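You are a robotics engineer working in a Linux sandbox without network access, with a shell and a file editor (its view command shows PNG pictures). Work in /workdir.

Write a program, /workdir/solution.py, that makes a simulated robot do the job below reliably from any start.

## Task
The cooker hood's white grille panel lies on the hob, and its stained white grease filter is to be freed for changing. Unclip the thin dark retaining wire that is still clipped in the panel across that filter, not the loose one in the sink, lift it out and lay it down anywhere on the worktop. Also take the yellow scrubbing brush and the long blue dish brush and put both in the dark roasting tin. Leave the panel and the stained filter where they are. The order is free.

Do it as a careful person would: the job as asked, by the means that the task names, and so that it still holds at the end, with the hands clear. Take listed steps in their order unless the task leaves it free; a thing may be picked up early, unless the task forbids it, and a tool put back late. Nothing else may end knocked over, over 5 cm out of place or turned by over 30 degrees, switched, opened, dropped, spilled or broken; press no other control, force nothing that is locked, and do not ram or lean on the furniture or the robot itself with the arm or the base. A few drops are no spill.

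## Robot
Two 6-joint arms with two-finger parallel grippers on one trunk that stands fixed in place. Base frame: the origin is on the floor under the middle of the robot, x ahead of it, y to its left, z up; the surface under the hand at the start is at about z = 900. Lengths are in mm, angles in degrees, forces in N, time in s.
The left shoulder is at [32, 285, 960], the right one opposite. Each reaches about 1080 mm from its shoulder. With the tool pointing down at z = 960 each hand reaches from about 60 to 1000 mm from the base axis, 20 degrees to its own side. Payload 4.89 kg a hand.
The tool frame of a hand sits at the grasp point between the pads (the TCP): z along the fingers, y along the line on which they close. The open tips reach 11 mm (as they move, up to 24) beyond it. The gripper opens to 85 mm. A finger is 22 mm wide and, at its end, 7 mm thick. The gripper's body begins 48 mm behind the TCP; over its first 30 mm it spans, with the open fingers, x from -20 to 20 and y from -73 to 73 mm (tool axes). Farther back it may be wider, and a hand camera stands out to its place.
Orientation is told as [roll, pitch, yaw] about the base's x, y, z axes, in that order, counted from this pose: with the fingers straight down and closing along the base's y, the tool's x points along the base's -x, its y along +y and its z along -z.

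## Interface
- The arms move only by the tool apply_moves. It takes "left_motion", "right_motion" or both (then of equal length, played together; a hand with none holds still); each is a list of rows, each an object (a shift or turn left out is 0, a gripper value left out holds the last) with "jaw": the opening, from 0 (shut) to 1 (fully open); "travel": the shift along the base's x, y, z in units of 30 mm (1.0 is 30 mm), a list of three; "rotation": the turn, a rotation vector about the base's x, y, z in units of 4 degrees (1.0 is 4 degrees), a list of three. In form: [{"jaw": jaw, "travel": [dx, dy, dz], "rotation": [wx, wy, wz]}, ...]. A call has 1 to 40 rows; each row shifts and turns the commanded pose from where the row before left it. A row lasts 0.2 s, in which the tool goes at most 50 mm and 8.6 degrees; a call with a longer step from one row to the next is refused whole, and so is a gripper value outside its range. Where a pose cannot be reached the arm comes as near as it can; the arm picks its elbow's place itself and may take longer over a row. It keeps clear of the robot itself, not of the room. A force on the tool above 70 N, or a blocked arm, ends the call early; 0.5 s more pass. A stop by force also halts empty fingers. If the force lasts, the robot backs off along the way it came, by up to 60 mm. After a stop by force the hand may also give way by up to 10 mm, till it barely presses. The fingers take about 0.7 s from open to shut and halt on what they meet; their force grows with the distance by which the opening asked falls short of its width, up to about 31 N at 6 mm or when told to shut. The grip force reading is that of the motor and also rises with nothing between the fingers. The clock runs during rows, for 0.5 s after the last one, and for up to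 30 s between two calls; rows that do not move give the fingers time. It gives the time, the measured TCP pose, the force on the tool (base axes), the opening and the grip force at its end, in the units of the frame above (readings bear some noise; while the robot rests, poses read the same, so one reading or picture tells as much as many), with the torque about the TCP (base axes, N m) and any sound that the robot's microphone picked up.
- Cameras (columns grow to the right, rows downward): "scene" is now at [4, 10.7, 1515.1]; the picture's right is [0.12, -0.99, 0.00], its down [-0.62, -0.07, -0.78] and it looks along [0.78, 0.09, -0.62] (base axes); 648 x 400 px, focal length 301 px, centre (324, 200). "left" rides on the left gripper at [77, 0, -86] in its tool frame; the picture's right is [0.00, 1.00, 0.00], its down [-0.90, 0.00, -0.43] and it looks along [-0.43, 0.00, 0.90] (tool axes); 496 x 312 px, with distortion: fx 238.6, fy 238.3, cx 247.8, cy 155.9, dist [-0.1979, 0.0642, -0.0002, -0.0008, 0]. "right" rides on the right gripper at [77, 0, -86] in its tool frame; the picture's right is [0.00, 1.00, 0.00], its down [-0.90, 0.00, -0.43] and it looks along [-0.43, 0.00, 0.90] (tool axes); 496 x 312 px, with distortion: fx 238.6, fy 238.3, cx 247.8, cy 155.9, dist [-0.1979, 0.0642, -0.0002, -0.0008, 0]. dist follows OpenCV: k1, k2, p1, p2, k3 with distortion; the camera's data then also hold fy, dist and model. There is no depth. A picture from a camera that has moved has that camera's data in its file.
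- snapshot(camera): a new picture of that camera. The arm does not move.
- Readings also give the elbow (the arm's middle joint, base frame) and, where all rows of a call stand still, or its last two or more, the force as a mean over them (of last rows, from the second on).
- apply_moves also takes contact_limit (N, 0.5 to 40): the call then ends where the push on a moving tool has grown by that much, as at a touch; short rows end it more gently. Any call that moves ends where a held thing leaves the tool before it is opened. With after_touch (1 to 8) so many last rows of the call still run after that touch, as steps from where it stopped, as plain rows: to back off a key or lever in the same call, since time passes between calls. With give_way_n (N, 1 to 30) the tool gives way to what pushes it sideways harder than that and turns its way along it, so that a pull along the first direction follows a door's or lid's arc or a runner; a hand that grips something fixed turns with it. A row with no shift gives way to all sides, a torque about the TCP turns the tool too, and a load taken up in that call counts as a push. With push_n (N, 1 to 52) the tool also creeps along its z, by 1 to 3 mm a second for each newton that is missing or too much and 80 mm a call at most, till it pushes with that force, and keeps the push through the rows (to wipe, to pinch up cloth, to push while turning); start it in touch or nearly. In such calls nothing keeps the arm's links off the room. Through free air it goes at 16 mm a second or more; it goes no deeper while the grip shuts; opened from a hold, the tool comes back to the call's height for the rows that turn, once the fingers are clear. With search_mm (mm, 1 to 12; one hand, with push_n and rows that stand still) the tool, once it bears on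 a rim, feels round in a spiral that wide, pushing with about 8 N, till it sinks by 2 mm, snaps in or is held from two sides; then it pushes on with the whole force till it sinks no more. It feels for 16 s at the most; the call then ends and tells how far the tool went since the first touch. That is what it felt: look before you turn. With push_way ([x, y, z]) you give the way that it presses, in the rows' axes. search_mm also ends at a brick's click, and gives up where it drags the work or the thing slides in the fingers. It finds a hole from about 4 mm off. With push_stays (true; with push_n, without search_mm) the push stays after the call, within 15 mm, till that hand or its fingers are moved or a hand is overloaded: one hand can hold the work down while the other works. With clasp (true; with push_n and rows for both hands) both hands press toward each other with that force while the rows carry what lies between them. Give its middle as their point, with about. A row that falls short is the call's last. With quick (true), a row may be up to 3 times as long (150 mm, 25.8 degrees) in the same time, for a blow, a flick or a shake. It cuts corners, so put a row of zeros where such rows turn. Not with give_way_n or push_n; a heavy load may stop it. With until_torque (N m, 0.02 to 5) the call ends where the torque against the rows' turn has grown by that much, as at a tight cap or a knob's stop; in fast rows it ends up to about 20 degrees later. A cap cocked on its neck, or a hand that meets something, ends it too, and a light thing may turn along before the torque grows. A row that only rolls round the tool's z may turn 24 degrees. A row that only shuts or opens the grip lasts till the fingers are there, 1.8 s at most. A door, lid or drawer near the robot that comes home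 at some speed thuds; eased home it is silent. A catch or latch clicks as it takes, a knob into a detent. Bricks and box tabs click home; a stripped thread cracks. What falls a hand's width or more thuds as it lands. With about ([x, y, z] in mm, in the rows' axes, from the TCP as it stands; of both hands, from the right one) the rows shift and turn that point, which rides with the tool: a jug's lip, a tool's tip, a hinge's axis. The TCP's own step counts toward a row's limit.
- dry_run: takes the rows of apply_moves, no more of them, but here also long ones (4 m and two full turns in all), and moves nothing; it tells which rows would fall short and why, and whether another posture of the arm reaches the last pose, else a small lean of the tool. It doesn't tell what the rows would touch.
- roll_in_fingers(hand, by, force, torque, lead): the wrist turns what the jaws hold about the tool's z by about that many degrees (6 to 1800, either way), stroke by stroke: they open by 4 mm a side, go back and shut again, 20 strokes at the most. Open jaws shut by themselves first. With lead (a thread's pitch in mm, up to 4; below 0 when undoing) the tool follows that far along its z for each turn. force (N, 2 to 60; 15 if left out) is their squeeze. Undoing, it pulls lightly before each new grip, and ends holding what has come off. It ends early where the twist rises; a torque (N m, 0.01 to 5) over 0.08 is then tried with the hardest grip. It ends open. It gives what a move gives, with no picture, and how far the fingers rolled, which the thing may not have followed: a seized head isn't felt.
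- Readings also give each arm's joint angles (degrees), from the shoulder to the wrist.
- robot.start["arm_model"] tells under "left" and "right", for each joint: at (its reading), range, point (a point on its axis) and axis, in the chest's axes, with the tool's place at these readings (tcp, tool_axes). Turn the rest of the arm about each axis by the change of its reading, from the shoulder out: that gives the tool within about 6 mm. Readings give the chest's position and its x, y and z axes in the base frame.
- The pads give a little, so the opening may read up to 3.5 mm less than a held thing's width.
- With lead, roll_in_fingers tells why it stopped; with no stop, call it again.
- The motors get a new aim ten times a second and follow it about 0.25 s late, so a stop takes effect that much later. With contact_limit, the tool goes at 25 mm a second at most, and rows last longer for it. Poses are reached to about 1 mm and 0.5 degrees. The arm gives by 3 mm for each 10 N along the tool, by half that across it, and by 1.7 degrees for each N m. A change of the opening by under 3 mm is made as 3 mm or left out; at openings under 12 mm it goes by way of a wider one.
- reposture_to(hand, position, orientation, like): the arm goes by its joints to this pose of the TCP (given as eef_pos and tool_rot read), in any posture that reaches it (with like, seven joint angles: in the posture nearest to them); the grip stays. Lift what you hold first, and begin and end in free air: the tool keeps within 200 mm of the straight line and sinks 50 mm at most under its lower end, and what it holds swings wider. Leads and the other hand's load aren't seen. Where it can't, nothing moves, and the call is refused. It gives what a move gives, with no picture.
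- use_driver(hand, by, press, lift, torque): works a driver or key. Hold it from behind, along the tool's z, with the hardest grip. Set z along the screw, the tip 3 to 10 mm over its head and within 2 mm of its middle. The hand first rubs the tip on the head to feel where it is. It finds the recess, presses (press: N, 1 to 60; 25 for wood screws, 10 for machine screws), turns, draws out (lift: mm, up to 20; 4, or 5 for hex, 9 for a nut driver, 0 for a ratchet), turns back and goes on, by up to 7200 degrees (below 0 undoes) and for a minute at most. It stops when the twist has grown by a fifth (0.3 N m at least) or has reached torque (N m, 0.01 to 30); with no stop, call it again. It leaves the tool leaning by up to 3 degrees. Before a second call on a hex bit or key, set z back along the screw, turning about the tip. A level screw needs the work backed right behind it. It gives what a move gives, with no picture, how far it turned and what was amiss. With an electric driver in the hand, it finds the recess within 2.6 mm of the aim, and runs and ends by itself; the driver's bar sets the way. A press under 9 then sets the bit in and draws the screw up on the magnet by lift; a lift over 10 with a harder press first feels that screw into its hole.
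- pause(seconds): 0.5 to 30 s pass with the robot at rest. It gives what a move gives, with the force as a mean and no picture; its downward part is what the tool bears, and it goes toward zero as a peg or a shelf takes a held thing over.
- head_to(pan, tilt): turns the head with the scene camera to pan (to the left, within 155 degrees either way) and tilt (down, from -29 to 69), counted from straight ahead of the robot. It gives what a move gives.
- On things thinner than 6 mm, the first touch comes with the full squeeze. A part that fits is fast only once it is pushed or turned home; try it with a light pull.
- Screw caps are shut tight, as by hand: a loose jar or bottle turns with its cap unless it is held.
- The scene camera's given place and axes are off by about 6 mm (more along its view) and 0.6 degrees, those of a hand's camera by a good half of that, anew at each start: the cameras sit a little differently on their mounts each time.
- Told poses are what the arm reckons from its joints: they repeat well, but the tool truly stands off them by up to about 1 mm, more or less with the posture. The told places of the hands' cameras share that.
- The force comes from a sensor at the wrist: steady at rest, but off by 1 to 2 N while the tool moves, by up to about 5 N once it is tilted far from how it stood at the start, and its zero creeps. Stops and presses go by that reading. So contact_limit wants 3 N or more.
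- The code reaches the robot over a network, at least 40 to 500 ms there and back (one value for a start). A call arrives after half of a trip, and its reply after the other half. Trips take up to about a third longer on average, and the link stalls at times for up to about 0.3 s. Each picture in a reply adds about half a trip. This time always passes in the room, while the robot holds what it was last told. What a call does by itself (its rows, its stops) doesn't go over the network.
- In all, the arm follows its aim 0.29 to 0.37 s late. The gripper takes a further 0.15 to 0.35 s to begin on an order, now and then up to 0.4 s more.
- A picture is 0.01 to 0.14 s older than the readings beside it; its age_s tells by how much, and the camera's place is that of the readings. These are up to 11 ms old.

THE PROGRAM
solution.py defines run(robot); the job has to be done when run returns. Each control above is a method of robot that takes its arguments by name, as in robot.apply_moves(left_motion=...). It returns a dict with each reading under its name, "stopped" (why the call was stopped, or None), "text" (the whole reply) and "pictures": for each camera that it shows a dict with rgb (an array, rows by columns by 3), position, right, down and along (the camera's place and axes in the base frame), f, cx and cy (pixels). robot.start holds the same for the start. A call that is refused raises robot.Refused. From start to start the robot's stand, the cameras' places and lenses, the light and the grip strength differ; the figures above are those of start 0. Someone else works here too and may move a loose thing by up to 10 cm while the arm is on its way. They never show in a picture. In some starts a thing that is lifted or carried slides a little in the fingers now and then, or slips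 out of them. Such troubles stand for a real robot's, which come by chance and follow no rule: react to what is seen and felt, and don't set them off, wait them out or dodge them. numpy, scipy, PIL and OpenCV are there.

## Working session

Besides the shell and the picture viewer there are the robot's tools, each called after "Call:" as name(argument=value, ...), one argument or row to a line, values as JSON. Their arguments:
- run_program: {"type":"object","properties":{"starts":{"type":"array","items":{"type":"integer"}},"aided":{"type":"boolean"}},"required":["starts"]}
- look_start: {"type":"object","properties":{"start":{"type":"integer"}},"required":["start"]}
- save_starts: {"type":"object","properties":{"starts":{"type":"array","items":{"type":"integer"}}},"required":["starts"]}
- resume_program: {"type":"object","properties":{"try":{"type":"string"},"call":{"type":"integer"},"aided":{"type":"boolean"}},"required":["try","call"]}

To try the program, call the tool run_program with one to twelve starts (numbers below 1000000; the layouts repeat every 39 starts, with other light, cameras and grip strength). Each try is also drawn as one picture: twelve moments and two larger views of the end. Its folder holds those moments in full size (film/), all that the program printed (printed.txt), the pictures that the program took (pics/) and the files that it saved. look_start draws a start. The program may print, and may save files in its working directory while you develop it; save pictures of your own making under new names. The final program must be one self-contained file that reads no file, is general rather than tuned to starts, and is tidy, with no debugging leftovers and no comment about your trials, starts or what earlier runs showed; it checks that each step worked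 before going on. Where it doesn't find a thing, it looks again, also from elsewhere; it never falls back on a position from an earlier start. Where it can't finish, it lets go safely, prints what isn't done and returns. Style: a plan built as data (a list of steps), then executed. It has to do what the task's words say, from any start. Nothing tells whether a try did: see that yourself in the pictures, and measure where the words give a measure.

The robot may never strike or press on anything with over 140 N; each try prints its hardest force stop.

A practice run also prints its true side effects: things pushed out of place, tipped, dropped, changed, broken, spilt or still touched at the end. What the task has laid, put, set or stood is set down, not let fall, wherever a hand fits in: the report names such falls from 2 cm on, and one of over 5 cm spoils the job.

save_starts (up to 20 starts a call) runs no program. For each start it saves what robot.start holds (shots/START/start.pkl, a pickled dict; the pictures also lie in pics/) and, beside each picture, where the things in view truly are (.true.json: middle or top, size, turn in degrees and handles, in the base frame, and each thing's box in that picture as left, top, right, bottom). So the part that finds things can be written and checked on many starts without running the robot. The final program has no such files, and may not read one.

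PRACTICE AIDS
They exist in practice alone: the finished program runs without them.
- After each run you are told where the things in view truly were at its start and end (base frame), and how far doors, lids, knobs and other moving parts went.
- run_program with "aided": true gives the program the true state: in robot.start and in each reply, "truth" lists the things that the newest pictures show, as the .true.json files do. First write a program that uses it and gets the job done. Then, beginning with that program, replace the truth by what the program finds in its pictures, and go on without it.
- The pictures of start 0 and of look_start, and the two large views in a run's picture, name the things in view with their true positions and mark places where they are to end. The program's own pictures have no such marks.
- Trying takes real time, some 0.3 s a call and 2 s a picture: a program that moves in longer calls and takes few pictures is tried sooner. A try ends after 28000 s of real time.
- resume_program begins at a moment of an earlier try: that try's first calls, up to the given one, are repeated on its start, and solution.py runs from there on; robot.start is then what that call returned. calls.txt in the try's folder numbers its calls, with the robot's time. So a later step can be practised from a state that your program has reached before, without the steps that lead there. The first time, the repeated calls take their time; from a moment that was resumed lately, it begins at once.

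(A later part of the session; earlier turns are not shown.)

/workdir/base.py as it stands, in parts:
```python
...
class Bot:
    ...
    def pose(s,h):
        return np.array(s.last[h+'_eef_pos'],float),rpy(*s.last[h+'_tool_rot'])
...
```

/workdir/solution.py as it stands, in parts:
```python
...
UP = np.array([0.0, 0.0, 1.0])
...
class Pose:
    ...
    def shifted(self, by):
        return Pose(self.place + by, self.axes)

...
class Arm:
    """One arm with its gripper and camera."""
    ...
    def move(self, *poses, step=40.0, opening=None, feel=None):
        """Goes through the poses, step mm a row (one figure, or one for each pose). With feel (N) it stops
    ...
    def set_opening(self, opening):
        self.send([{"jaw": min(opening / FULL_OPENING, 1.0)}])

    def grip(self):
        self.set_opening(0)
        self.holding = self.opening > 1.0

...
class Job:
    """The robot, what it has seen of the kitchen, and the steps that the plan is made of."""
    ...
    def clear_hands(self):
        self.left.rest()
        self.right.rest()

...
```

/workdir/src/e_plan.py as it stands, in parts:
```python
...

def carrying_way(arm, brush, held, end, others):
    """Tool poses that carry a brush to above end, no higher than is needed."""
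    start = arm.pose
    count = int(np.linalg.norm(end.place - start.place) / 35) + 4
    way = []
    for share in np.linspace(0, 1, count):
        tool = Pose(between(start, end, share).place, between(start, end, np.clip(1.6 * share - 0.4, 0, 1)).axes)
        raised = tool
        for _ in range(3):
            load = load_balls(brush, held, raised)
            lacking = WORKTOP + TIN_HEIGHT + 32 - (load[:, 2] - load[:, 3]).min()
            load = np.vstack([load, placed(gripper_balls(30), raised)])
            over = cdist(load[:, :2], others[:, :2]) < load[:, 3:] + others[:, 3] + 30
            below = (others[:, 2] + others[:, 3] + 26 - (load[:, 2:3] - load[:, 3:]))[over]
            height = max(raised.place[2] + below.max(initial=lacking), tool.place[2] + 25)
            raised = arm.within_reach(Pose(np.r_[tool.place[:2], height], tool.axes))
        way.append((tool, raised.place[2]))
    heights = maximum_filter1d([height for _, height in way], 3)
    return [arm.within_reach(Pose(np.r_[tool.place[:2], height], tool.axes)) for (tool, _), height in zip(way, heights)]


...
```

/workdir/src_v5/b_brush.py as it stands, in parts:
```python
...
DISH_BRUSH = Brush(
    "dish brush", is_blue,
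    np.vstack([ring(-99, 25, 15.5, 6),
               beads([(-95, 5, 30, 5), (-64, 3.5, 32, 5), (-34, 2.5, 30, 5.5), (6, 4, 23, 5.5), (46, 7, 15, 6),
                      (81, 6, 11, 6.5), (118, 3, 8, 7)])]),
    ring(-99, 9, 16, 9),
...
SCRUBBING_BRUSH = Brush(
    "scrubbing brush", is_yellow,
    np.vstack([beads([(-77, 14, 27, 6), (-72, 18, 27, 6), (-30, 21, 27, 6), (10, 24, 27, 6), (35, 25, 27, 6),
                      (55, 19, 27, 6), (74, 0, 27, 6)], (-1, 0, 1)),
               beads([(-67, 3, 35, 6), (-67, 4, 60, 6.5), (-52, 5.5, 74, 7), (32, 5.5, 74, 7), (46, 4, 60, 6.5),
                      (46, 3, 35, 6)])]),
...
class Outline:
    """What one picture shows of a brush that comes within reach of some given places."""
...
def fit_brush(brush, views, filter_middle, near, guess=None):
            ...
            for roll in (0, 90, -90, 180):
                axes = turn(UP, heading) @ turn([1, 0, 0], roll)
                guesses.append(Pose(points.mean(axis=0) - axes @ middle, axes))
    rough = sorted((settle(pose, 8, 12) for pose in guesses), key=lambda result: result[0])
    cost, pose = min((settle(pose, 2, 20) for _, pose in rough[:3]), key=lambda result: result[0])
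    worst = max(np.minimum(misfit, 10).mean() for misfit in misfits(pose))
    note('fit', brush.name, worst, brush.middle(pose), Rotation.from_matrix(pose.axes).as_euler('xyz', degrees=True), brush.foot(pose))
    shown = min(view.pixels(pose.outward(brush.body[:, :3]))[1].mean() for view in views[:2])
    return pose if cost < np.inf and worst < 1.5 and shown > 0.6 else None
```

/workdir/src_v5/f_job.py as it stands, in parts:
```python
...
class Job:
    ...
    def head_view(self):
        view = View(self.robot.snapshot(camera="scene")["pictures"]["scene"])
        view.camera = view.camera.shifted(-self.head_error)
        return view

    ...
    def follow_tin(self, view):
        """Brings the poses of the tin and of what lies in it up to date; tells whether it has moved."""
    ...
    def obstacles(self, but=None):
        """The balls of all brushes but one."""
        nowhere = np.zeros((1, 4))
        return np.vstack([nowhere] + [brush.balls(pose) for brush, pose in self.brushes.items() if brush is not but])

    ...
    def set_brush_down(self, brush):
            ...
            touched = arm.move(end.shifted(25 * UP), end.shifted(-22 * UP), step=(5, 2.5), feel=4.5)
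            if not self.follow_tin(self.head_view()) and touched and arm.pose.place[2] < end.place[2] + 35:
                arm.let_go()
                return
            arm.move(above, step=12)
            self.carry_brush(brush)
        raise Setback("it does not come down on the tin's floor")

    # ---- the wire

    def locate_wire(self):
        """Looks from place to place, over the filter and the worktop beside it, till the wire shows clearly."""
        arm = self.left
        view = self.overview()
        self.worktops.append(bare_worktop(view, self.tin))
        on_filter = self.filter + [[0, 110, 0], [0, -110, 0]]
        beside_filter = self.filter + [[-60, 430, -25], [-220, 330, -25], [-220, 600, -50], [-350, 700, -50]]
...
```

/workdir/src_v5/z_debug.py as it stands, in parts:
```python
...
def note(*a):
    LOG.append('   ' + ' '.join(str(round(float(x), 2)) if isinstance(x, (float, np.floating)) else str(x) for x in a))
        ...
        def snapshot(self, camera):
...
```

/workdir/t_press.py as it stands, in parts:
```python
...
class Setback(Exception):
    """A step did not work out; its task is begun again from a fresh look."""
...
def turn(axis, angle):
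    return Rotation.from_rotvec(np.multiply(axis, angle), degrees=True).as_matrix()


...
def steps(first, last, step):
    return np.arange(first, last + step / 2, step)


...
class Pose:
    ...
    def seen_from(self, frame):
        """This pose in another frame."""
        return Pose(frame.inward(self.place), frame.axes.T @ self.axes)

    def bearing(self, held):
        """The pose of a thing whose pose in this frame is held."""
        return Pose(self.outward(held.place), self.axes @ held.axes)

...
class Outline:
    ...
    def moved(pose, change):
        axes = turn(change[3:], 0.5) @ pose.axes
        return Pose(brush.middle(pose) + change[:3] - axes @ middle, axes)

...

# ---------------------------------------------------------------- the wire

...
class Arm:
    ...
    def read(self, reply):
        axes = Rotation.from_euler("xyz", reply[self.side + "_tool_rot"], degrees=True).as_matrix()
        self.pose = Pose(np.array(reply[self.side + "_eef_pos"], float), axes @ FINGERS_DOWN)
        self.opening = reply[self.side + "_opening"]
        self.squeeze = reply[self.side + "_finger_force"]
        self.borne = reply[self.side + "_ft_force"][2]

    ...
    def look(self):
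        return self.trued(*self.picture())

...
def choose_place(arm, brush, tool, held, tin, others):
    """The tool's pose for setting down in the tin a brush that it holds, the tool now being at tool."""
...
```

```bash
cd /workdir && cp final_v2.py solution.py && cat >> solution.py <<'E'


def run(robot):
    arm = Arm(robot, "right")
    arm.holding = True
    def show(tag, cam="scene"):
        r = robot.snapshot(camera=cam)
        T = r.get('truth') or []
        T = T['things'] if isinstance(T, dict) else T
        print(tag, r['time_s'], arm.pose.place.round(1), 'open', arm.opening, [(t['name'][:4], t['centre'], t.get('yaw'), t.get('tilt')) for t in T if t['name'] in ('dish brush', 'scrubbing brush')])
    def weigh(tag):
        r = robot.pause(seconds=3)
        print(tag, r['right_ft_force'], r['right_moment'])
    start = arm.pose
    top = Pose(np.r_[start.place[:2], 1084], start.axes)
    arm.move(top, step=12)
    show('lifted'); show('lifted', 'right')
    weigh('held'); show('waited'); weigh('held'); show('waited')
    arm.move(start.shifted(-5 * UP), step=4, feel=8)
    show('down')
    arm.holding = False
    arm.set_opening(36)
    arm.move(top, step=12)
    weigh('empty'); weigh('empty')
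E
```

```text
(no output)
```

Call:
resume_program(
  try="033_start390",
  call=26,
  aided=true,
)

```text
start 390: the program crashed; ended at 52 s after 2 calls; force stops 0; side effects: dish brush is still touched; picture: runs/035_start390/film.png
truly, at the start (base frame, mm): hood grille panel middle [882.0, -50.0, 998.0], turned -90.0 degrees; scrubbing brush middle [837.0, -170.0, 991.0], turned 0.0 degrees; roasting tin middle [505.0, 150.0, 932.0], turned -90.0 degrees; dish brush middle [917.0, -217.0, 990.0], turned -92.0 degrees; oven temperature dial middle [347.0, -248.0, 806.0], turned to 0.0 degrees (shut 0.0, open 260.0); oven mode dial middle [347.0, 92.0, 806.0], turned to 0.0 degrees (shut 0.0, open 270.0)
truly, at the end (base frame, mm): hood grille panel middle [882.0, -50.0, 998.0], turned -90.0 degrees; scrubbing brush middle [837.0, -170.0, 991.0], turned 0.0 degrees; roasting tin middle [505.0, 150.0, 932.0], turned -90.0 degrees; dish brush middle [918.0, -212.0, 1069.0], turned -84.0 degrees; back right knob middle [949.0, -312.0, 920.0], turned to 0.0 degrees (shut 0.0, open 170.0); right pan support middle [898.0, -133.0, 925.0], turned -90.0 degrees; back left knob middle [871.0, -312.0, 920.0], turned to 0.0 degrees (shut 0.0, open 170.0); left slide bolt middle [1089.0, -294.0, 1038.0], slid to 0.0 (shut 0.0, open 12.0); front right knob middle [793.0, -312.0, 920.0], turned to 0.0 degrees (shut 0.0, open 170.0); used grease filter middle [860.0, -50.0, 948.0], its own corners [[675.0, 216.0, 948.0], [675.0, -317.0, 948.0], [1045.0, -317.0, 948.0], [1045.0, 216.0, 948.0]], 100% lying open; degreaser spray bottle middle [1024.0, -443.0, 1019.0], turned -112.0 degrees; front left knob middle [715.0, -312.0, 920.0],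 turned to 0.0 degrees (shut 0.0, open 170.0); mint jar middle [1162.0, -424.0, 1105.0], turned -146.0 degrees; thyme jar cap middle [1161.0, -416.0, 1016.0], turned -118.0 degrees; thyme jar middle [1161.0, -416.0, 971.0], turned -118.0 degrees; basil jar middle [1162.0, -466.0, 1105.0], turned -115.0 degrees
truly, parts that move: oven temperature dial turns from 0 (shut) to 260 (open) degrees: 0 at the start, 0 to 0 on the way, 0 at the end; oven mode dial turns from 0 (shut) to 270 (open) degrees: 0 at the start, 0 to 0 on the way, 0 at the end; back right knob turns from 0 (shut) to 170 (open) degrees: 0 at the start, 0 to 0 on the way, 0 at the end; back left knob turns from 0 (shut) to 170 (open) degrees: 0 at the start, 0 to 0 on the way, 0 at the end; left slide bolt slides from 0 (shut) to 12 (open) mm: 0 at the start, 0 to 0 on the way, 0 at the end; front right knob turns from 0 (shut) to 170 (open) degrees: 0 at the start, 0 to 0 on the way, 0 at the end; front left knob turns from 0 (shut) to 170 (open) degrees: 0 at the start, 0 to 0 on the way, 0 at the end
Traceback (most recent call last):
  File "solution.py", line 1399, in run
    show('lifted'); show('lifted', 'right')
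    ~~~~^^^^^^^^^^
  File "solution.py", line 1392, in show
    print(tag, r['time_s'], arm.pose.place.round(1), 'open', arm.opening, [(t['name'][:4], t['centre'], t.get('yaw'), t.get('tilt')) for t in T if t['name'] in ('dish brush', 'scrubbing brush')])
               ~^^^^^^^^^^
KeyError: 'time_s'
```

```bash
cd /workdir && cp solution.py t_lift.py && cp final_v2.py solution.py; ls runs/035_start390/pics
```

```text
034_scene.json
034_scene.png
036_scene.json
036_scene.png
```

```bash
cd /workdir && sed -i "s/print(tag, r\['time_s'\], arm/print(tag, arm/" t_lift.py && cp t_lift.py solution.py
```

```text
(no output)
```

Call:
resume_program(
  try="033_start390",
  call=26,
  aided=true,
)

```text
start 390: the program ran to its end; ended at 75 s after 13 calls; force stops 0; side effects: dish brush was let fall 3 cm into its place; picture: runs/036_start390/film.png
truly, at the start (base frame, mm): hood grille panel middle [882.0, -50.0, 998.0], turned -90.0 degrees; scrubbing brush middle [837.0, -170.0, 991.0], turned 0.0 degrees; roasting tin middle [505.0, 150.0, 932.0], turned -90.0 degrees; dish brush middle [917.0, -217.0, 990.0], turned -92.0 degrees; oven temperature dial middle [347.0, -248.0, 806.0], turned to 0.0 degrees (shut 0.0, open 260.0); oven mode dial middle [347.0, 92.0, 806.0], turned to 0.0 degrees (shut 0.0, open 270.0)
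truly, at the end (base frame, mm): hood grille panel middle [882.0, -52.0, 998.0], turned -90.0 degrees; scrubbing brush middle [837.0, -204.0, 991.0], turned -2.0 degrees; roasting tin middle [505.0, 150.0, 932.0], turned -90.0 degrees; dish brush middle [931.0, -191.0, 968.0], turned -99.0 degrees; right pan support middle [898.0, -133.0, 925.0], turned -90.0 degrees; back left knob middle [871.0, -312.0, 920.0], turned to 0.0 degrees (shut 0.0, open 170.0); left slide bolt middle [1087.0, -297.0, 1038.0], slid to 0.0 (shut 0.0, open 12.0); used grease filter middle [865.0, -85.0, 951.0], its own corners [[697.0, 189.0, 948.0], [671.0, -320.0, 948.0], [1025.0, -361.0, 956.0], [1055.0, 166.0, 956.0]], 97% lying open; front right knob middle [793.0, -312.0, 920.0], turned to 0.0 degrees (shut 0.0, open 170.0); degreaser spray bottle middle [1024.0, -443.0, 1019.0], turned -112.0 degrees; front left knob middle [715.0, -312.0, 920.0], turned to 0.0 degrees (shut 0.0, open 170.0); mint jar middle [1162.0, -424.0, 1105.0], turned -146.0 degrees; thyme jar cap middle [1161.0, -416.0, 1016.0], turned -118.0 degrees; thyme jar middle [1161.0, -416.0, 971.0], turned -118.0 degrees; basil jar middle [1162.0, -466.0, 1105.0], turned -115.0 degrees; oregano jar cap middle [1162.0, -458.0, 1016.0], turned -122.0 degrees
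truly, parts that move: oven temperature dial turns from 0 (shut) to 260 (open) degrees: 0 at the start, 0 to 0 on the way, 0 at the end; oven mode dial turns from 0 (shut) to 270 (open) degrees: 0 at the start, 0 to 0 on the way, 0 at the end; back right knob turns from 0 (shut) to 170 (open) degrees: 0 at the start, 0 to 0 on the way, 0 at the end; back left knob turns from 0 (shut) to 170 (open) degrees: 0 at the start, 0 to 0 on the way, 0 at the end; front right knob turns from 0 (shut) to 170 (open) degrees: 0 at the start, 0 to 0 on the way, 0 at the end; left slide bolt slides from 0 (shut) to 12 (open) mm: 0 at the start, 0 to 0 on the way, 0 at the end; front left knob turns from 0 (shut) to 170 (open) degrees: 0 at the start, 0 to 0 on the way, 0 at the end
lifted [ 915.7 -231.4 1083.7] open 18.2 [('scru', [837.0, -170.0, 991.0], 0.0, 0), ('dish', [920.0, -212.0, 1068.0], -84.0, 58)]
lifted [ 915.7 -231.4 1083.7] open 18.2 [('scru', [837.0, -170.0, 991.0], 0.0, 0), ('dish', [920.0, -212.0, 1068.0], -84.0, 58)]
held [-0.2, -0.6, -1.3] [0.08, -0.06, -0.02]
waited [ 915.7 -231.4 1083.7] open 18.2 [('scru', [837.0, -170.0, 991.0], 0.0, 0), ('dish', [920.0, -212.0, 1068.0], -84.0, 58)]
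held [0.1, -0.5, -1.4] [0.07, -0.01, -0.01]
waited [ 915.7 -231.4 1083.7] open 18.2 [('scru', [837.0, -170.0, 991.0], 0.0, 0), ('dish', [920.0, -212.0, 1068.0], -84.0, 58)]
down [ 916.1 -229.4 1028.4] open 17.5 [('scru', [836.0, -204.0, 991.0], -4.0, 0), ('dish', [920.0, -209.0, 1008.0], -90.0, 21)]
empty [0.5, -0.1, -0.8] [0.01, 0.03, 0.01]
empty [0.2, -0.4, -0.6] [0.05, -0.01, 0.02]
```

```bash
cd /workdir && cp final_v2.py solution.py; ls runs/036_start390/pics | tr '\n' ' '; python3 - <<'E'
import cv2,glob,numpy as np
d='runs/036_start390/pics/'
s=sorted(glob.glob(d+'*_scene.png')); r=sorted(glob.glob(d+'*_right.png'))
a=cv2.resize(cv2.imread(s[1])[70:226,300:548],None,fx=2,fy=2,interpolation=cv2.INTER_CUBIC)
cv2.imwrite('v/a.png',np.hstack([a,cv2.imread(r[0])]))
E
```

```text
035_scene.json 035_scene.png 037_scene.json 037_scene.png 038_right.json 038_right.png 040_scene.json 040_scene.png 042_scene.json 042_scene.png 044_scene.json 044_scene.png 
```

View /workdir/v/a.png

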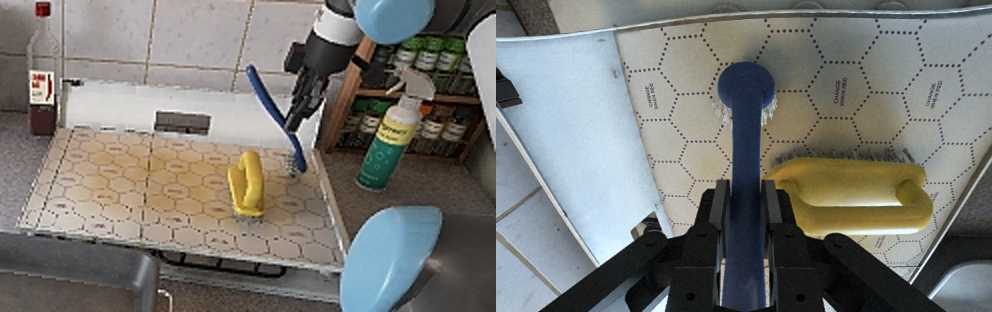

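```bash
cd /workdir && sed -n 20,27p runs/033_start390/calls.txt | tr '\n' ';'; cat > t_com_tail.py <<'E'


def run(robot):
    arm = Arm(robot, "right")
    def show(tag, cam="scene"):
        r = robot.snapshot(camera=cam)
        T = r.get('truth') or []
        T = T['things'] if isinstance(T, dict) else T
        print(tag, arm.pose.place.round(1), 'open', arm.opening, [(t['centre'], t.get('yaw'), t.get('tilt')) for t in T if t['name'] in ('dish brush',)])
    arm.move(arm.pose.shifted(SHIFT * arm.pose.axes[:, 0]), step=25)
    arm.grip()
    start = arm.pose
    top = Pose(np.r_[start.place[:2], 1084], start.axes)
    try:
        arm.move(top, step=12)
        show('lifted')
        arm.move(top.shifted(70 * UP), top.shifted([-200, 200, 70]), step=(12, 24))
        show('carried')
    except Setback as e:
        print(e); show('slip')
E
(cat final_v2.py t_com_tail.py; echo "SHIFT = 20") > solution.py
```

```text
20 41.1 s apply_moves;21 41.2 s snapshot;22 42.5 s apply_moves;23 47.8 s apply_moves;24 48.0 s snapshot;25 49.7 s apply_moves;26 49.9 s snapshot;27 59.0 s apply_moves;
```

Call:
resume_program(
  try="033_start390",
  call=24,
  aided=true,
)

```text
start 390: the program ran to its end; ended at 55 s after 6 calls; force stops 0; side effects: dish brush is still touched; picture: runs/037_start390/film.png
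truly, at the start (base frame, mm): hood grille panel middle [882.0, -50.0, 998.0], turned -90.0 degrees; scrubbing brush middle [837.0, -170.0, 991.0], turned 0.0 degrees; roasting tin middle [505.0, 150.0, 932.0], turned -90.0 degrees; dish brush middle [917.0, -217.0, 990.0], turned -92.0 degrees; oven temperature dial middle [347.0, -248.0, 806.0], turned to 0.0 degrees (shut 0.0, open 260.0); oven mode dial middle [347.0, 92.0, 806.0], turned to 0.0 degrees (shut 0.0, open 270.0)
truly, at the end (base frame, mm): hood grille panel middle [882.0, -50.0, 998.0], turned -90.0 degrees; scrubbing brush middle [837.0, -170.0, 991.0], turned 0.0 degrees; roasting tin middle [505.0, 150.0, 932.0], turned -90.0 degrees; dish brush middle [918.0, -219.0, 1076.0], turned -94.0 degrees; left slide bolt middle [1089.0, -294.0, 1038.0], slid to 0.0 (shut 0.0, open 12.0); back left knob middle [871.0, -312.0, 920.0], turned to 0.0 degrees (shut 0.0, open 170.0); right pan support middle [898.0, -133.0, 925.0], turned -90.0 degrees; front right knob middle [793.0, -312.0, 920.0], turned to 0.0 degrees (shut 0.0, open 170.0); used grease filter middle [860.0, -50.0, 948.0], its own corners [[675.0, 216.0, 948.0], [675.0, -317.0, 948.0], [1045.0, -317.0, 948.0], [1045.0, 216.0, 948.0]], 100% lying open; degreaser spray bottle middle [1024.0, -443.0, 1019.0], turned -112.0 degrees; front left knob middle [715.0, -312.0, 920.0], turned to 0.0 degrees (shut 0.0, open 170.0); mint jar middle [1162.0, -424.0, 1105.0], turned -146.0 degrees; mint jar cap middle [1162.0, -424.0, 1148.0], turned -146.0 degrees; thyme jar cap middle [1161.0, -416.0, 1016.0], turned -118.0 degrees; basil jar middle [1162.0, -466.0, 1105.0], turned -115.0 degrees; thyme jar middle [1161.0, -416.0, 971.0], turned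 -118.0 degrees
truly, parts that move: oven temperature dial turns from 0 (shut) to 260 (open) degrees: 0 at the start, 0 to 0 on the way, 0 at the end; oven mode dial turns from 0 (shut) to 270 (open) degrees: 0 at the start, 0 to 0 on the way, 0 at the end; back right knob turns from 0 (shut) to 170 (open) degrees: 0 at the start, 0 to 0 on the way, 0 at the end; back left knob turns from 0 (shut) to 170 (open) degrees: 0 at the start, 0 to 0 on the way, 0 at the end; front right knob turns from 0 (shut) to 170 (open) degrees: 0 at the start, 0 to 0 on the way, 0 at the end; left slide bolt slides from 0 (shut) to 12 (open) mm: 0 at the start, 0 to 0 on the way, 0 at the end; front left knob turns from 0 (shut) to 170 (open) degrees: 0 at the start, 0 to 0 on the way, 0 at the end
lifted [ 914.7 -250.9 1083.6] open 16.5 [([921.0, -218.0, 1053.0], -94.0, 3)]
the right arm could not get there
slip [ 912.5 -251.3 1106.2] open 16.5 [([918.0, -219.0, 1076.0], -94.0, 3)]
```

```bash
cd /workdir && cp final_v2.py solution.py
```

```text
(no output)
```

```bash
cd /workdir && sed -i 's/arm.move(top.shifted(70 \* UP), top.shifted(\[-200, 200, 70\]), step=(12, 24))/arm.move(top.shifted([-30, 0, 30]), top.shifted([-250, 250, 40]), step=(12, 24))/' t_com_tail.py && (cat final_v2.py t_com_tail.py; echo "SHIFT = 15") > solution.py; sed -n 23,26p runs/030_start6221/calls.txt | tr '\n' ';'
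```

```text
23 47.4 s apply_moves;24 47.5 s snapshot;25 49.1 s apply_moves;26 49.2 s snapshot;
```

Call:
resume_program(
  try="033_start390",
  call=24,
  aided=true,
)

```text
start 390: the program ran to its end; ended at 58 s after 6 calls; force stops 0; side effects: dish brush is still touched; picture: runs/038_start390/film.png
truly, at the start (base frame, mm): hood grille panel middle [882.0, -50.0, 998.0], turned -90.0 degrees; scrubbing brush middle [837.0, -170.0, 991.0], turned 0.0 degrees; roasting tin middle [505.0, 150.0, 932.0], turned -90.0 degrees; dish brush middle [917.0, -217.0, 990.0], turned -92.0 degrees; oven temperature dial middle [347.0, -248.0, 806.0], turned to 0.0 degrees (shut 0.0, open 260.0); oven mode dial middle [347.0, 92.0, 806.0], turned to 0.0 degrees (shut 0.0, open 270.0)
truly, at the end (base frame, mm): hood grille panel middle [882.0, -50.0, 998.0], turned -90.0 degrees; scrubbing brush middle [837.0, -170.0, 991.0], turned 0.0 degrees; roasting tin middle [505.0, 150.0, 932.0], turned -90.0 degrees; dish brush middle [667.0, 34.0, 1122.0], turned -94.0 degrees; used grease filter middle [860.0, -50.0, 948.0], its own corners [[675.0, 216.0, 948.0], [675.0, -317.0, 948.0], [1045.0, -317.0, 948.0], [1045.0, 216.0, 948.0]], 100% lying open; retaining wire middle [861.0, 97.0, 954.0], turned -90.0 degrees; left pan support middle [900.0, 84.0, 925.0], turned -90.0 degrees; right pan support middle [898.0, -133.0, 925.0], turned -90.0 degrees
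truly, parts that move: oven temperature dial turns from 0 (shut) to 260 (open) degrees: 0 at the start, 0 to 0 on the way, 0 at the end; oven mode dial turns from 0 (shut) to 270 (open) degrees: 0 at the start, 0 to 0 on the way, 0 at the end; back right knob turns from 0 (shut) to 170 (open) degrees: 0 at the start, 0 to 0 on the way, 0 at the end; back left knob turns from 0 (shut) to 170 (open) degrees: 0 at the start, 0 to 0 on the way, 0 at the end; front right knob turns from 0 (shut) to 170 (open) degrees: 0 at the start, 0 to 0 on the way, 0 at the end
lifted [ 915.  -246.4 1083.8] open 15.8 [([917.0, -217.0, 1082.0], -94.0, 10)]
carried [ 664.2    4.4 1123.8] open 15.8 [([667.0, 34.0, 1122.0], -94.0, 10)]
```

Call:
resume_program(
  try="030_start6221",
  call=24,
  aided=true,
)

```text
start 6221: the program ran to its end; ended at 52 s after 4 calls; force stops 0; side effects: dish brush was dropped, not set down; dish brush was let fall 6 cm into its place; picture: runs/039_start6221/film.png
truly, at the start (base frame, mm): hood grille panel middle [882.0, 0.0, 998.0], turned -90.0 degrees; scrubbing brush middle [837.0, -120.0, 991.0], turned 0.0 degrees; roasting tin middle [505.0, 200.0, 932.0], turned -90.0 degrees; dish brush middle [917.0, -167.0, 990.0], turned -92.0 degrees; front left knob middle [715.0, -262.0, 920.0], turned to 0.0 degrees (shut 0.0, open 170.0); oven temperature dial middle [347.0, -198.0, 806.0], turned to 0.0 degrees (shut 0.0, open 260.0)
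truly, at the end (base frame, mm): hood grille panel middle [882.0, 0.0, 998.0], turned -90.0 degrees; scrubbing brush middle [836.0, -120.0, 991.0], turned 1.0 degrees; roasting tin middle [505.0, 200.0, 932.0], turned -90.0 degrees; dish brush middle [945.0, -146.0, 968.0], turned -112.0 degrees; back right knob middle [949.0, -262.0, 920.0], turned to 0.0 degrees (shut 0.0, open 170.0); back left knob middle [871.0, -262.0, 920.0], turned to 0.0 degrees (shut 0.0, open 170.0); left slide bolt middle [1089.0, -244.0, 1038.0], slid to 0.0 (shut 0.0, open 12.0); right pan support middle [898.0, -83.0, 925.0], turned -90.0 degrees; front right knob middle [793.0, -262.0, 920.0], turned to 0.0 degrees (shut 0.0, open 170.0); used grease filter middle [860.0, 0.0, 948.0], its own corners [[675.0, 266.0, 948.0], [675.0, -267.0, 948.0], [1045.0, -267.0, 948.0], [1045.0, 266.0, 948.0]], 100% lying open; degreaser spray bottle middle [1024.0, -393.0, 1019.0], turned -112.0 degrees; front left knob middle [715.0, -262.0, 920.0], turned to 0.0 degrees (shut 0.0, open 170.0); mint jar middle [1162.0, -374.0, 1105.0], turned -146.0 degrees; thyme jar cap middle [1161.0, -366.0, 1016.0], turned -118.0 degrees; thyme jar middle [1161.0, -366.0, 971.0], turned -118.0 degrees; basil jar middle [1162.0, -416.0, 1105.0], turned -115.0 degrees
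truly, parts that move: front left knob turns from 0 (shut) to 170 (open) degrees: 0 at the start, 0 to 0 on the way, 0 at the end; oven temperature dial turns from 0 (shut) to 260 (open) degrees: 0 at the start, 0 to 0 on the way, 0 at the end; oven mode dial turns from 0 (shut) to 270 (open) degrees: 0 at the start, 0 to 0 on the way, 0 at the end; back left knob turns from 0 (shut) to 170 (open) degrees: 0 at the start, 0 to 0 on the way, 0 at the end; back right knob turns from 0 (shut) to 170 (open) degrees: 0 at the start, 0 to 0 on the way, 0 at the end; left slide bolt slides from 0 (shut) to 12 (open) mm: 0 at the start, 0 to 0 on the way, 0 at the end; front right knob turns from 0 (shut) to 170 (open) degrees: 0 at the start, 0 to 0 on the way, 0 at the end
it slipped out of the fingers
slip [ 917.6 -199.2 1080.6] open 0.0 [([945.0, -146.0, 968.0], -112.0, 3)]
```

```bash
cd /workdir && cp final_v2.py solution.py
```

```text
(no output)
```

```bash
cd /workdir && cp src_v5/*.py src/ && grep -n "def carry_brush" -A34 src/f_job.py | grep -n "note(" ; python3 - <<'E'
def sub(p,old,new):
    s=open(p).read(); assert s.count(old)==1,(p,old,s.count(old)); open(p,'w').write(s.replace(old,new))

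sub('src/b_brush.py','''# ---------------------------------------------------------------- the wire''' if '- the wire' in open('src/b_brush.py').read() else '''    return pose if cost < np.inf and worst < 1.5 and shown > 0.6 else None
''','''    return pose if cost < np.inf and worst < 1.5 and shown > 0.6 else None


@dataclass(frozen=True)
class Sag:
    """How far a gripped brush has slid along the fingers, and swung between the pads."""
    slide: float = 0.0
    swing: float = 0.0

    def of(self, held):
        """What becomes of a pose in the tool's frame."""
        axes = turn([0, 1, 0], self.swing)
        return Pose(axes @ held.place + [0, 0, self.slide], axes @ held.axes)


def fit_sag(brush, view, tool, held, known):
    """The sag of a brush in the hand's own view: the known one, unless another matches far better."""
    outline = Outline(brush, view, tool.place[None], 100)
    if not outline.seen:
        return known

    def misfit(sag):
        return np.minimum(outline.misfit(brush, tool.bearing(sag.of(held))), 10).mean()

    best = min((Sag(slide, swing) for slide in steps(0, 25, 5) for swing in steps(-75, 75, 5)), key=misfit)
    note('sag', brush.name, known, misfit(known), best, misfit(best))
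    return best if misfit(known) > 2 * misfit(best) + 0.3 else known
''')

sub('src/e_plan.py','''def carrying_way(arm, brush, held, end, others):''','''def tipping_way(brush, held, sag, end):
    """Tool poses from where a sagging brush stands with its low end on its place, to end, where it lies flat."""
    poses = [end.bearing(Sag(sag.slide, swing).of(held)) for swing in np.linspace(sag.swing, 0, 6)]
    balls = np.array([brush.balls(pose) for pose in poses])
    low_end = balls[:, np.argmin(balls[0, :, 2] - balls[0, :, 3]), :3]
    return [end.shifted(low_end[-1] - place) for place in low_end]


def carrying_way(arm, brush, held, end, others):''')
E
sed -n '/def carry_brush/,/# ---- the wire/p' src/f_job.py; grep -n "self.held" src/f_job.py
```

```text
10:208-            note('place', self.spot.place, *lean_and_twist(self.spot.axes), [round(p.place[2]) for p in way])
    def carry_brush(self, brush):
        """Brings the brush over its place in the tin, and follows the tin if that is moved meanwhile."""
        arm = self.right
        self.follow_tin(self.head_view())
        for _ in range(3):
            self.spot = choose_place(arm, brush, arm.pose, self.held, self.tin, self.obstacles())
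            if not self.spot:
                raise Setback("there is no place for it in the tin")
            way = carrying_way(arm, brush, self.held, self.spot, self.obstacles())
            note('place', self.spot.place, *lean_and_twist(self.spot.axes), [round(p.place[2]) for p in way])
            arm.move(*way, step=[12] + [24] * (len(way) - 1))
            if not self.follow_tin(self.head_view()):
                return

    def set_brush_down(self, brush):
        arm = self.right
        for _ in range(3):
            above, end = arm.pose, self.spot
            touched = arm.move(end.shifted(25 * UP), end.shifted(-22 * UP), step=(5, 2.5), feel=4.5)
            if not self.follow_tin(self.head_view()) and touched and arm.pose.place[2] < end.place[2] + 35:
                arm.let_go()
                return
            arm.move(above, step=12)
            self.carry_brush(brush)
        raise Setback("it does not come down on the tin's floor")

    # ---- the wire
19:        self.held = None        # the pose of the thing in the hand, in the tool's frame
193:                self.held = self.brushes.pop(brush).seen_from(arm.pose)
204:            self.spot = choose_place(arm, brush, arm.pose, self.held, self.tin, self.obstacles())
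207:            way = carrying_way(arm, brush, self.held, self.spot, self.obstacles())
303:        self.held = self.wire.seen_from(arm.pose)
307:        self.spot = choose_spot(arm, self.held, self.worktops[-1])
310:        note('spot', self.spot.place, lean_and_twist(self.spot.axes)[1], self.held.place)
319:        side = end.axes[:, 1] * np.sign(self.held.place[1])
329:        self.wire_places.insert(0, end.outward(self.held.place))
```

```bash
cd /workdir && python3 - <<'E'
def sub(p,old,new):
    s=open(p).read(); assert s.count(old)==1,(p,old,s.count(old)); open(p,'w').write(s.replace(old,new))
p='src/f_job.py'
s=open(p).read()
a=s.index('    def carry_brush(self, brush):'); b=s.index('    def set_brush_down(self, brush):')
s=s[:a]+'''    def follow_sag(self, brush):
        """Looks how the brush hangs in the fingers; tells whether that has changed."""
        known = self.sag
        self.sag = fit_sag(brush, self.right.look(), self.right.pose, self.held, known)
        return self.sag != known

    def carry_brush(self, brush):
        """Lifts the brush and brings it over its place in the tin. The way is planned anew if the brush sags in
        the fingers or the tin is moved."""
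        arm = self.right
        self.follow_tin(self.head_view())
        for _ in range(5):
            unswung = Sag(self.sag.slide).of(self.held)
            self.spot = choose_place(arm, brush, arm.pose, unswung, self.tin, self.obstacles())
            if not self.spot:
                raise Setback("there is no place for it in the tin")
            arrival = tipping_way(brush, self.held, self.sag, self.spot)[0]
            lifted, *way = carrying_way(arm, brush, self.sag.of(self.held), arrival, self.obstacles())
            note('place', self.spot.place, arrival.place, [round(p.place[2]) for p in [lifted, *way]])
            arm.move(lifted, step=12)
            if not self.follow_sag(brush):
                arm.move(*way, step=24)
                if not any([self.follow_tin(self.head_view()), self.follow_sag(brush)]):
                    return
        raise Setback("it does not get to its place in the tin")

'''+s[b:]
open(p,'w').write(s)
sub(p,'''            above, end = arm.pose, self.spot
''','''            above, end = arm.pose, self.spot
            if self.sag.swing:
                arm.move(*tipping_way(brush, self.held, self.sag, end), step=3, feel=9)
''')
sub(p,'''                self.held = self.brushes.pop(brush).seen_from(arm.pose)
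''','''                self.held, self.sag = self.brushes.pop(brush).seen_from(arm.pose), Sag()
''')
sub(p,'''        self.held = None        # the pose of the thing in the hand, in the tool's frame
''','''        self.held = None        # the pose of the thing in the hand, in the tool's frame
        self.sag = Sag()        # how a brush has given way since it was gripped
''')
E
./mk.sh
```

```text
1473 solution.py
```

Call:
run_program(
  starts=[390,6221,113],
  aided=true,
)

```text
start 390: the program ran to its end; ended at 234 s after 111 calls; force stops 0; side effects: none; picture: runs/040_start390/film.png
truly, at the start (base frame, mm): hood grille panel middle [882.0, -50.0, 998.0], turned -90.0 degrees; scrubbing brush middle [837.0, -170.0, 991.0], turned 0.0 degrees; roasting tin middle [505.0, 150.0, 932.0], turned -90.0 degrees; dish brush middle [917.0, -217.0, 990.0], turned -92.0 degrees; oven temperature dial middle [347.0, -248.0, 806.0], turned to 0.0 degrees (shut 0.0, open 260.0); oven mode dial middle [347.0, 92.0, 806.0], turned to 0.0 degrees (shut 0.0, open 270.0)
truly, at the end (base frame, mm): hood grille panel middle [882.0, -50.0, 998.0], turned -90.0 degrees; scrubbing brush middle [461.0, 146.0, 946.0], turned 90.0 degrees; roasting tin middle [505.0, 150.0, 932.0], turned -90.0 degrees; dish brush middle [566.0, 140.0, 924.0], turned -91.0 degrees
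truly, parts that move: oven temperature dial turns from 0 (shut) to 260 (open) degrees: 0 at the start, 0 to 0 on the way, 0 at the end; oven mode dial turns from 0 (shut) to 270 (open) degrees: 0 at the start, 0 to 0 on the way, 0 at the end; left slide bolt slides from 0 (shut) to 12 (open) mm: 0 at the start, 0 to 0 on the way, 0 at the end; spray trigger turns from 0 (shut) to 20 (open) degrees: -0 at the start, -0 to -0 on the way, -0 at the end; back left knob turns from 0 (shut) to 170 (open) degrees: 0 at the start, 0 to 0 on the way, 0 at the end; back right knob turns from 0 (shut) to 170 (open) degrees: 0 at the start, 0 to 0 on the way, 0 at the end; front right knob turns from 0 (shut) to 170 (open) degrees: 0 at the start, 0 to 0 on the way, 0 at the end; front left knob turns from 0 (shut) to 170 (open) degrees: 0 at the start, 0 to 0 on the way, 0 at the end
Done. cpu 23

start 6221: the program ran to its end; ended at 230 s after 108 calls; force stops 0; side effects: none; picture: runs/040_start6221/film.png
truly, at the start (base frame, mm): hood grille panel middle [882.0, 0.0, 998.0], turned -90.0 degrees; scrubbing brush middle [837.0, -120.0, 991.0], turned 0.0 degrees; roasting tin middle [505.0, 200.0, 932.0], turned -90.0 degrees; dish brush middle [917.0, -167.0, 990.0], turned -92.0 degrees; front left knob middle [715.0, -262.0, 920.0], turned to 0.0 degrees (shut 0.0, open 170.0); oven temperature dial middle [347.0, -198.0, 806.0], turned to 0.0 degrees (shut 0.0, open 260.0)
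truly, at the end (base frame, mm): hood grille panel middle [882.0, 0.0, 998.0], turned -90.0 degrees; scrubbing brush middle [458.0, 202.0, 946.0], turned 90.0 degrees; roasting tin middle [505.0, 200.0, 932.0], turned -90.0 degrees; dish brush middle [562.0, 199.0, 924.0], turned -90.0 degrees
truly, parts that move: front left knob turns from 0 (shut) to 170 (open) degrees: 0 at the start, 0 to 0 on the way, 0 at the end; oven temperature dial turns from 0 (shut) to 260 (open) degrees: 0 at the start, 0 to 0 on the way, 0 at the end; left slide bolt slides from 0 (shut) to 12 (open) mm: 0 at the start, 0 to 0 on the way, -0 at the end; spray trigger turns from 0 (shut) to 20 (open) degrees: -0 at the start, -0 to -0 on the way, -0 at the end; back left knob turns from 0 (shut) to 170 (open) degrees: 0 at the start, 0 to 0 on the way, 0 at the end; back right knob turns from 0 (shut) to 170 (open) degrees: 0 at the start, 0 to 0 on the way, 0 at the end; front right knob turns from 0 (shut) to 170 (open) degrees: 0 at the start, 0 to 0 on the way, 0 at the end; oven mode dial turns from 0 (shut) to 270 (open) degrees: 0 at the start, 0 to 0 on the way, 0 at the end
Done. cpu 23

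start 113: the program ran to its end; ended at 252 s after 110 calls; force stops 0; side effects: none; picture: runs/040_start113/film.png
truly, at the start (base frame, mm): hood grille panel middle [882.0, 0.0, 998.0], turned -90.0 degrees; scrubbing brush middle [837.0, -120.0, 991.0], turned 0.0 degrees; roasting tin middle [505.0, 200.0, 932.0], turned -90.0 degrees; dish brush middle [917.0, -167.0, 990.0], turned -92.0 degrees; front left knob middle [715.0, -262.0, 920.0], turned to 0.0 degrees (shut 0.0, open 170.0); oven temperature dial middle [347.0, -198.0, 806.0], turned to 0.0 degrees (shut 0.0, open 260.0)
truly, at the end (base frame, mm): hood grille panel middle [882.0, 0.0, 998.0], turned -90.0 degrees; scrubbing brush middle [462.0, 195.0, 946.0], turned 90.0 degrees; roasting tin middle [505.0, 200.0, 932.0], turned -90.0 degrees; dish brush middle [564.0, 191.0, 924.0], turned -90.0 degrees
truly, parts that move: front left knob turns from 0 (shut) to 170 (open) degrees: 0 at the start, 0 to 0 on the way, 0 at the end; oven temperature dial turns from 0 (shut) to 260 (open) degrees: 0 at the start, 0 to 0 on the way, 0 at the end; left slide bolt slides from 0 (shut) to 12 (open) mm: 0 at the start, 0 to 0 on the way, -0 at the end; spray trigger turns from 0 (shut) to 20 (open) degrees: -0 at the start, -0 to -0 on the way, -0 at the end; back left knob turns from 0 (shut) to 170 (open) degrees: 0 at the start, 0 to 0 on the way, 0 at the end; back right knob turns from 0 (shut) to 170 (open) degrees: 0 at the start, 0 to 0 on the way, 0 at the end; front right knob turns from 0 (shut) to 170 (open) degrees: 0 at the start, 0 to 0 on the way, 0 at the end; oven mode dial turns from 0 (shut) to 270 (open) degrees: 0 at the start, 0 to 0 on the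 way, 0 at the end
Done. cpu 23
```

```bash
cd /workdir && cp final_v1.py solution.py; cat > sg.sh <<'E'
#!/bin/bash
for d in runs/$1_start*; do echo $d; awk '/STEP carry_brush/{p=1} /STEP (locate_other|reach_for_wire)/{p=0} p' $d/log.txt | grep -E "sag |place |TRUE|PRINT|contact_limit" | sed -E 's/Sag\(slide=(np.float64\()?([-0-9.]+)\)?, swing=(np.float64\()?([-0-9.]+)\)?\)/(\2,\4)/g; s/stopped in row ([0-9]+).*/STOP \1/; s/ l\[.*tw[-0-9]+//' | cut -c1-190; done
E
chmod +x sg.sh; ./sg.sh 040
```

```text
runs/040_start113
   place [561.4 174.4 930.7] [561.4 174.4 930.7] [1084, 1084, 1084, 1093, 1095, 1095, 1095, 1094, 1093, 1091, 1074, 1030, 1028, 1027, 1026, 1025, 1024, 1024]
   PIC 13 right TRUE dish brush ([918.0, -167.0, 1083.0], -92.0, 13)
   sag dish brush (0.0,0.0) 0.21 (0.0,5.0) 0.17
   PIC 14 scene TRUE dish brush ([565.0, 191.0, 1021.0], -90.0, 7)
   sag dish brush (0.0,0.0) 0.23 (0.0,0.0) 0.23
r t71.1 [560.8 175.1 930.6] F[-0.2  0.5  1.6] o17.8 38.3 {'contact_limit': 4.5} STOP 27
   PIC 16 scene TRUE dish brush ([563.0, 191.0, 927.0], -91.0, 6)
   PIC 17 scene TRUE dish brush ([564.0, 191.0, 924.0], -90.0, 4)
   place [460.7 187.9 977.5] [460.7 187.9 977.5] [1071, 1071, 1071, 1071, 1071, 1071, 1071, 1071, 1071, 1071, 1071, 1071, 1071, 1071, 1071, 1071, 1071]
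   PIC 26 right TRUE scrubbing brush ([837.0, -120.0, 1039.0], 0.0, 0)
   sag scrubbing brush (0.0,0.0) 0.14 (0.0,0.0) 0.14
   PIC 27 scene TRUE scrubbing brush ([462.0, 196.0, 1038.0], 90.0, 1)
   sag scrubbing brush (0.0,0.0) 0.13 (0.0,0.0) 0.13
r t133.0 [461.1 187.5 979.5] F[-0.6  0.  -0.3] o25.5 37.1 {'contact_limit': 4.5} STOP 26
   PIC 29 scene TRUE scrubbing brush ([462.0, 195.0, 947.0], 90.0, 1) TRUE dish brush ([564.0, 191.0, 924.0], -91.0, 4)
   PIC 30 scene TRUE scrubbing brush ([462.0, 195.0, 946.0], 90.0, 0) TRUE dish brush ([564.0, 191.0, 924.0], -90.0, 3)
runs/040_start390
   PIC 12 scene TRUE dish brush ([917.0, -217.0, 990.0], -93.0, 10)
   place [560.2 126.2 932. ] [560.2 126.2 932. ] [1083, 1084, 1084, 1096, 1098, 1098, 1098, 1096, 1095, 1094, 1044, 1031, 1030, 1029, 1027, 1026, 1025, 1025]
   PIC 13 right TRUE dish brush ([918.0, -217.0, 1078.0], -93.0, 11)
   sag dish brush (0.0,0.0) 0.17 (0.0,0.0) 0.17
   PIC 14 scene TRUE dish brush ([564.0, 140.0, 1017.0], -90.0, 5)
   sag dish brush (0.0,0.0) 0.22 (0.0,0.0) 0.22
r t67.1 [560.7 125.6 932. ] F[-0.3 -0.5  1.2] o17.5 43.2 {'contact_limit': 4.5} STOP 27
   PIC 16 scene TRUE dish brush ([563.0, 140.0, 924.0], -91.0, 4)
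   PIC 17 scene TRUE dish brush ([566.0, 140.0, 924.0], -91.0, 4)
   PIC 25 scene TRUE scrubbing brush ([837.0, -168.0, 991.0], 0.0, 0)
   place [460.3 140.2 977.7] [460.3 140.2 977.7] [1071, 1071, 1071, 1071, 1071, 1071, 1071, 1071, 1071, 1071, 1071, 1071, 1071, 1071, 1071, 1071, 1071]
   PIC 26 right TRUE scrubbing brush ([837.0, -168.0, 1038.0], 0.0, 0)
   sag scrubbing brush (0.0,0.0) 0.21 (0.0,0.0) 0.21
   PIC 27 scene TRUE scrubbing brush ([463.0, 146.0, 1037.0], 89.0, 0)
   PIC 28 right TRUE scrubbing brush ([463.0, 147.0, 1037.0], 90.0, 0)
   sag scrubbing brush (0.0,0.0) 0.68 (0.0,0.0) 0.68
r t124.8 [460.1 139.8 980. ] F[-0.1  0.   0.4] o25.7 43.7 {'contact_limit': 4.5} STOP 25
   PIC 29 scene TRUE scrubbing brush ([461.0, 146.0, 946.0], 90.0, 0) TRUE dish brush ([565.0, 140.0, 924.0], -91.0, 3)
   PIC 30 scene TRUE dish brush ([566.0, 140.0, 924.0], -91.0, 4)
runs/040_start6221
   PIC 12 scene TRUE dish brush ([919.0, -167.0, 990.0], -93.0, 10)
   place [558.  180.2 930.1] [558.  180.2 930.1] [1082, 1082, 1082, 1091, 1093, 1093, 1093, 1091, 1090, 1089, 1040, 1029, 1027, 1026, 1025, 1024, 1023, 1023]
   PIC 13 right TRUE dish brush ([918.0, -166.0, 1082.0], -92.0, 11)
   sag dish brush (0.0,0.0) 0.15 (0.0,0.0) 0.15
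   PIC 14 scene TRUE dish brush ([558.0, 196.0, 1020.0], -91.0, 4)
   sag dish brush (0.0,0.0) 0.24 (0.0,0.0) 0.24
r t66.4 [558.9 181.2 930.5] F[ 0.4 -0.1  1.3] o17.5 34.0 {'contact_limit': 4.5} STOP 26
   PIC 16 scene TRUE dish brush ([560.0, 198.0, 928.0], -90.0, 6)
   PIC 17 scene TRUE dish brush ([561.0, 199.0, 924.0], -90.0, 3)
   PIC 25 scene TRUE scrubbing brush ([837.0, -120.0, 991.0], 0.0, 1)
   place [457.6 194.5 977.4] [457.6 194.5 977.4] [1072, 1072, 1072, 1072, 1072, 1072, 1071, 1071, 1071, 1071, 1071, 1071, 1071, 1071, 1070, 1070, 1070]
   PIC 26 right TRUE scrubbing brush ([837.0, -120.0, 1039.0], 0.0, 1)
   sag scrubbing brush (0.0,0.0) 0.16 (0.0,0.0) 0.16
   PIC 27 scene TRUE scrubbing brush ([458.0, 201.0, 1038.0], 90.0, 1)
   sag scrubbing brush (0.0,0.0) 0.57 (0.0,5.0) 0.52
r t122.1 [458.3 194.7 980. ] F[-0.3 -0.8  0.4] o25.7 33.6 {'contact_limit': 4.5} STOP 26
   PIC 29 scene TRUE scrubbing brush ([458.0, 202.0, 947.0], 90.0, 1)
   PIC 30 scene TRUE scrubbing brush ([458.0, 202.0, 946.0], 90.0, 0) TRUE dish brush ([562.0, 199.0, 924.0], -90.0, 4)
```

```bash
cd /workdir && grep -n "fit " runs/040_start390/log.txt | head -4; grep -n "note('fit'" src/b_brush.py; cat > t_sag_tail.py <<'E'


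def _run(robot):
    job = Job(robot)
    arm = job.right
    arm.holding = True
    job.filter = np.array([860., -50, 950]); job.tin = Pose(np.array([505., 150, 900]), turn(UP, 90))
    job.brushes[SCRUBBING_BRUSH] = Pose(np.array([841., -170, 950]), np.eye(3))
    axes = Rotation.from_euler('xyz', [1, -8, 88], degrees=True).as_matrix()
    pose = Pose(arm.pose.place - axes @ np.array([-18., 0, 27]) + [0, 0, 0], axes)
    job.held = pose.seen_from(arm.pose)
    job.follow_tin = lambda view: False
    note('STEP carry_brush')
    job.carry_brush(DISH_BRUSH)
    job.set_brush_down(DISH_BRUSH)
    job.clear_hands(); job.head_view()
E
./mk.sh; cat t_sag_tail.py >> solution.py
```

```text
23:   fit dish brush 0.18 [ 915.9 -219.7  991.4] [ 2.7 -7.7 87. ] 955.26
33:   fit scrubbing brush 0.21 [ 833.4 -167.7  992.1] [ 1.2 -1.  -0.2] 948.71
40:   fit dish brush 0.35 [ 915.9 -220.8  991.2] [ 2.1 -8.1 87.2] 954.46
45:   fit dish brush 0.44 [ 916.4 -221.   990.7] [ 2.8 -8.2 87.1] 953.67
181:    note('fit', brush.name, worst, brush.middle(pose), Rotation.from_matrix(pose.axes).as_euler('xyz', degrees=True), brush.foot(pose))
1473 solution.py
```

Call:
resume_program(
  try="033_start390",
  call=26,
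  aided=true,
)

```text
start 390: the program ran to its end; ended at 101 s after 26 calls; force stops 0; side effects: none; picture: runs/041_start390/film.png
truly, at the start (base frame, mm): hood grille panel middle [882.0, -50.0, 998.0], turned -90.0 degrees; scrubbing brush middle [837.0, -170.0, 991.0], turned 0.0 degrees; roasting tin middle [505.0, 150.0, 932.0], turned -90.0 degrees; dish brush middle [917.0, -217.0, 990.0], turned -92.0 degrees; oven temperature dial middle [347.0, -248.0, 806.0], turned to 0.0 degrees (shut 0.0, open 260.0); oven mode dial middle [347.0, 92.0, 806.0], turned to 0.0 degrees (shut 0.0, open 270.0)
truly, at the end (base frame, mm): hood grille panel middle [882.0, -50.0, 998.0], turned -90.0 degrees; scrubbing brush middle [837.0, -170.0, 991.0], turned 0.0 degrees; roasting tin middle [505.0, 150.0, 932.0], turned -90.0 degrees; dish brush middle [564.0, 157.0, 924.0], turned -91.0 degrees
truly, parts that move: oven temperature dial turns from 0 (shut) to 260 (open) degrees: 0 at the start, 0 to 0 on the way, 0 at the end; oven mode dial turns from 0 (shut) to 270 (open) degrees: 0 at the start, 0 to 0 on the way, 0 at the end; back right knob turns from 0 (shut) to 170 (open) degrees: 0 at the start, 0 to 0 on the way, 0 at the end; back left knob turns from 0 (shut) to 170 (open) degrees: 0 at the start, 0 to 0 on the way, 0 at the end; front right knob turns from 0 (shut) to 170 (open) degrees: 0 at the start, 0 to 0 on the way, 0 at the end; left slide bolt slides from 0 (shut) to 12 (open) mm: 0 at the start, 0 to 0 on the way, 0 at the end; front left knob turns from 0 (shut) to 170 (open) degrees: 0 at the start, 0 to 0 on the way, 0 at the end; top drawer unit drawer slides from 0 (shut) to 475 (open) mm: 0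 at the start, 0 to 0 on the way, 0 at the end
 cpu 1
```

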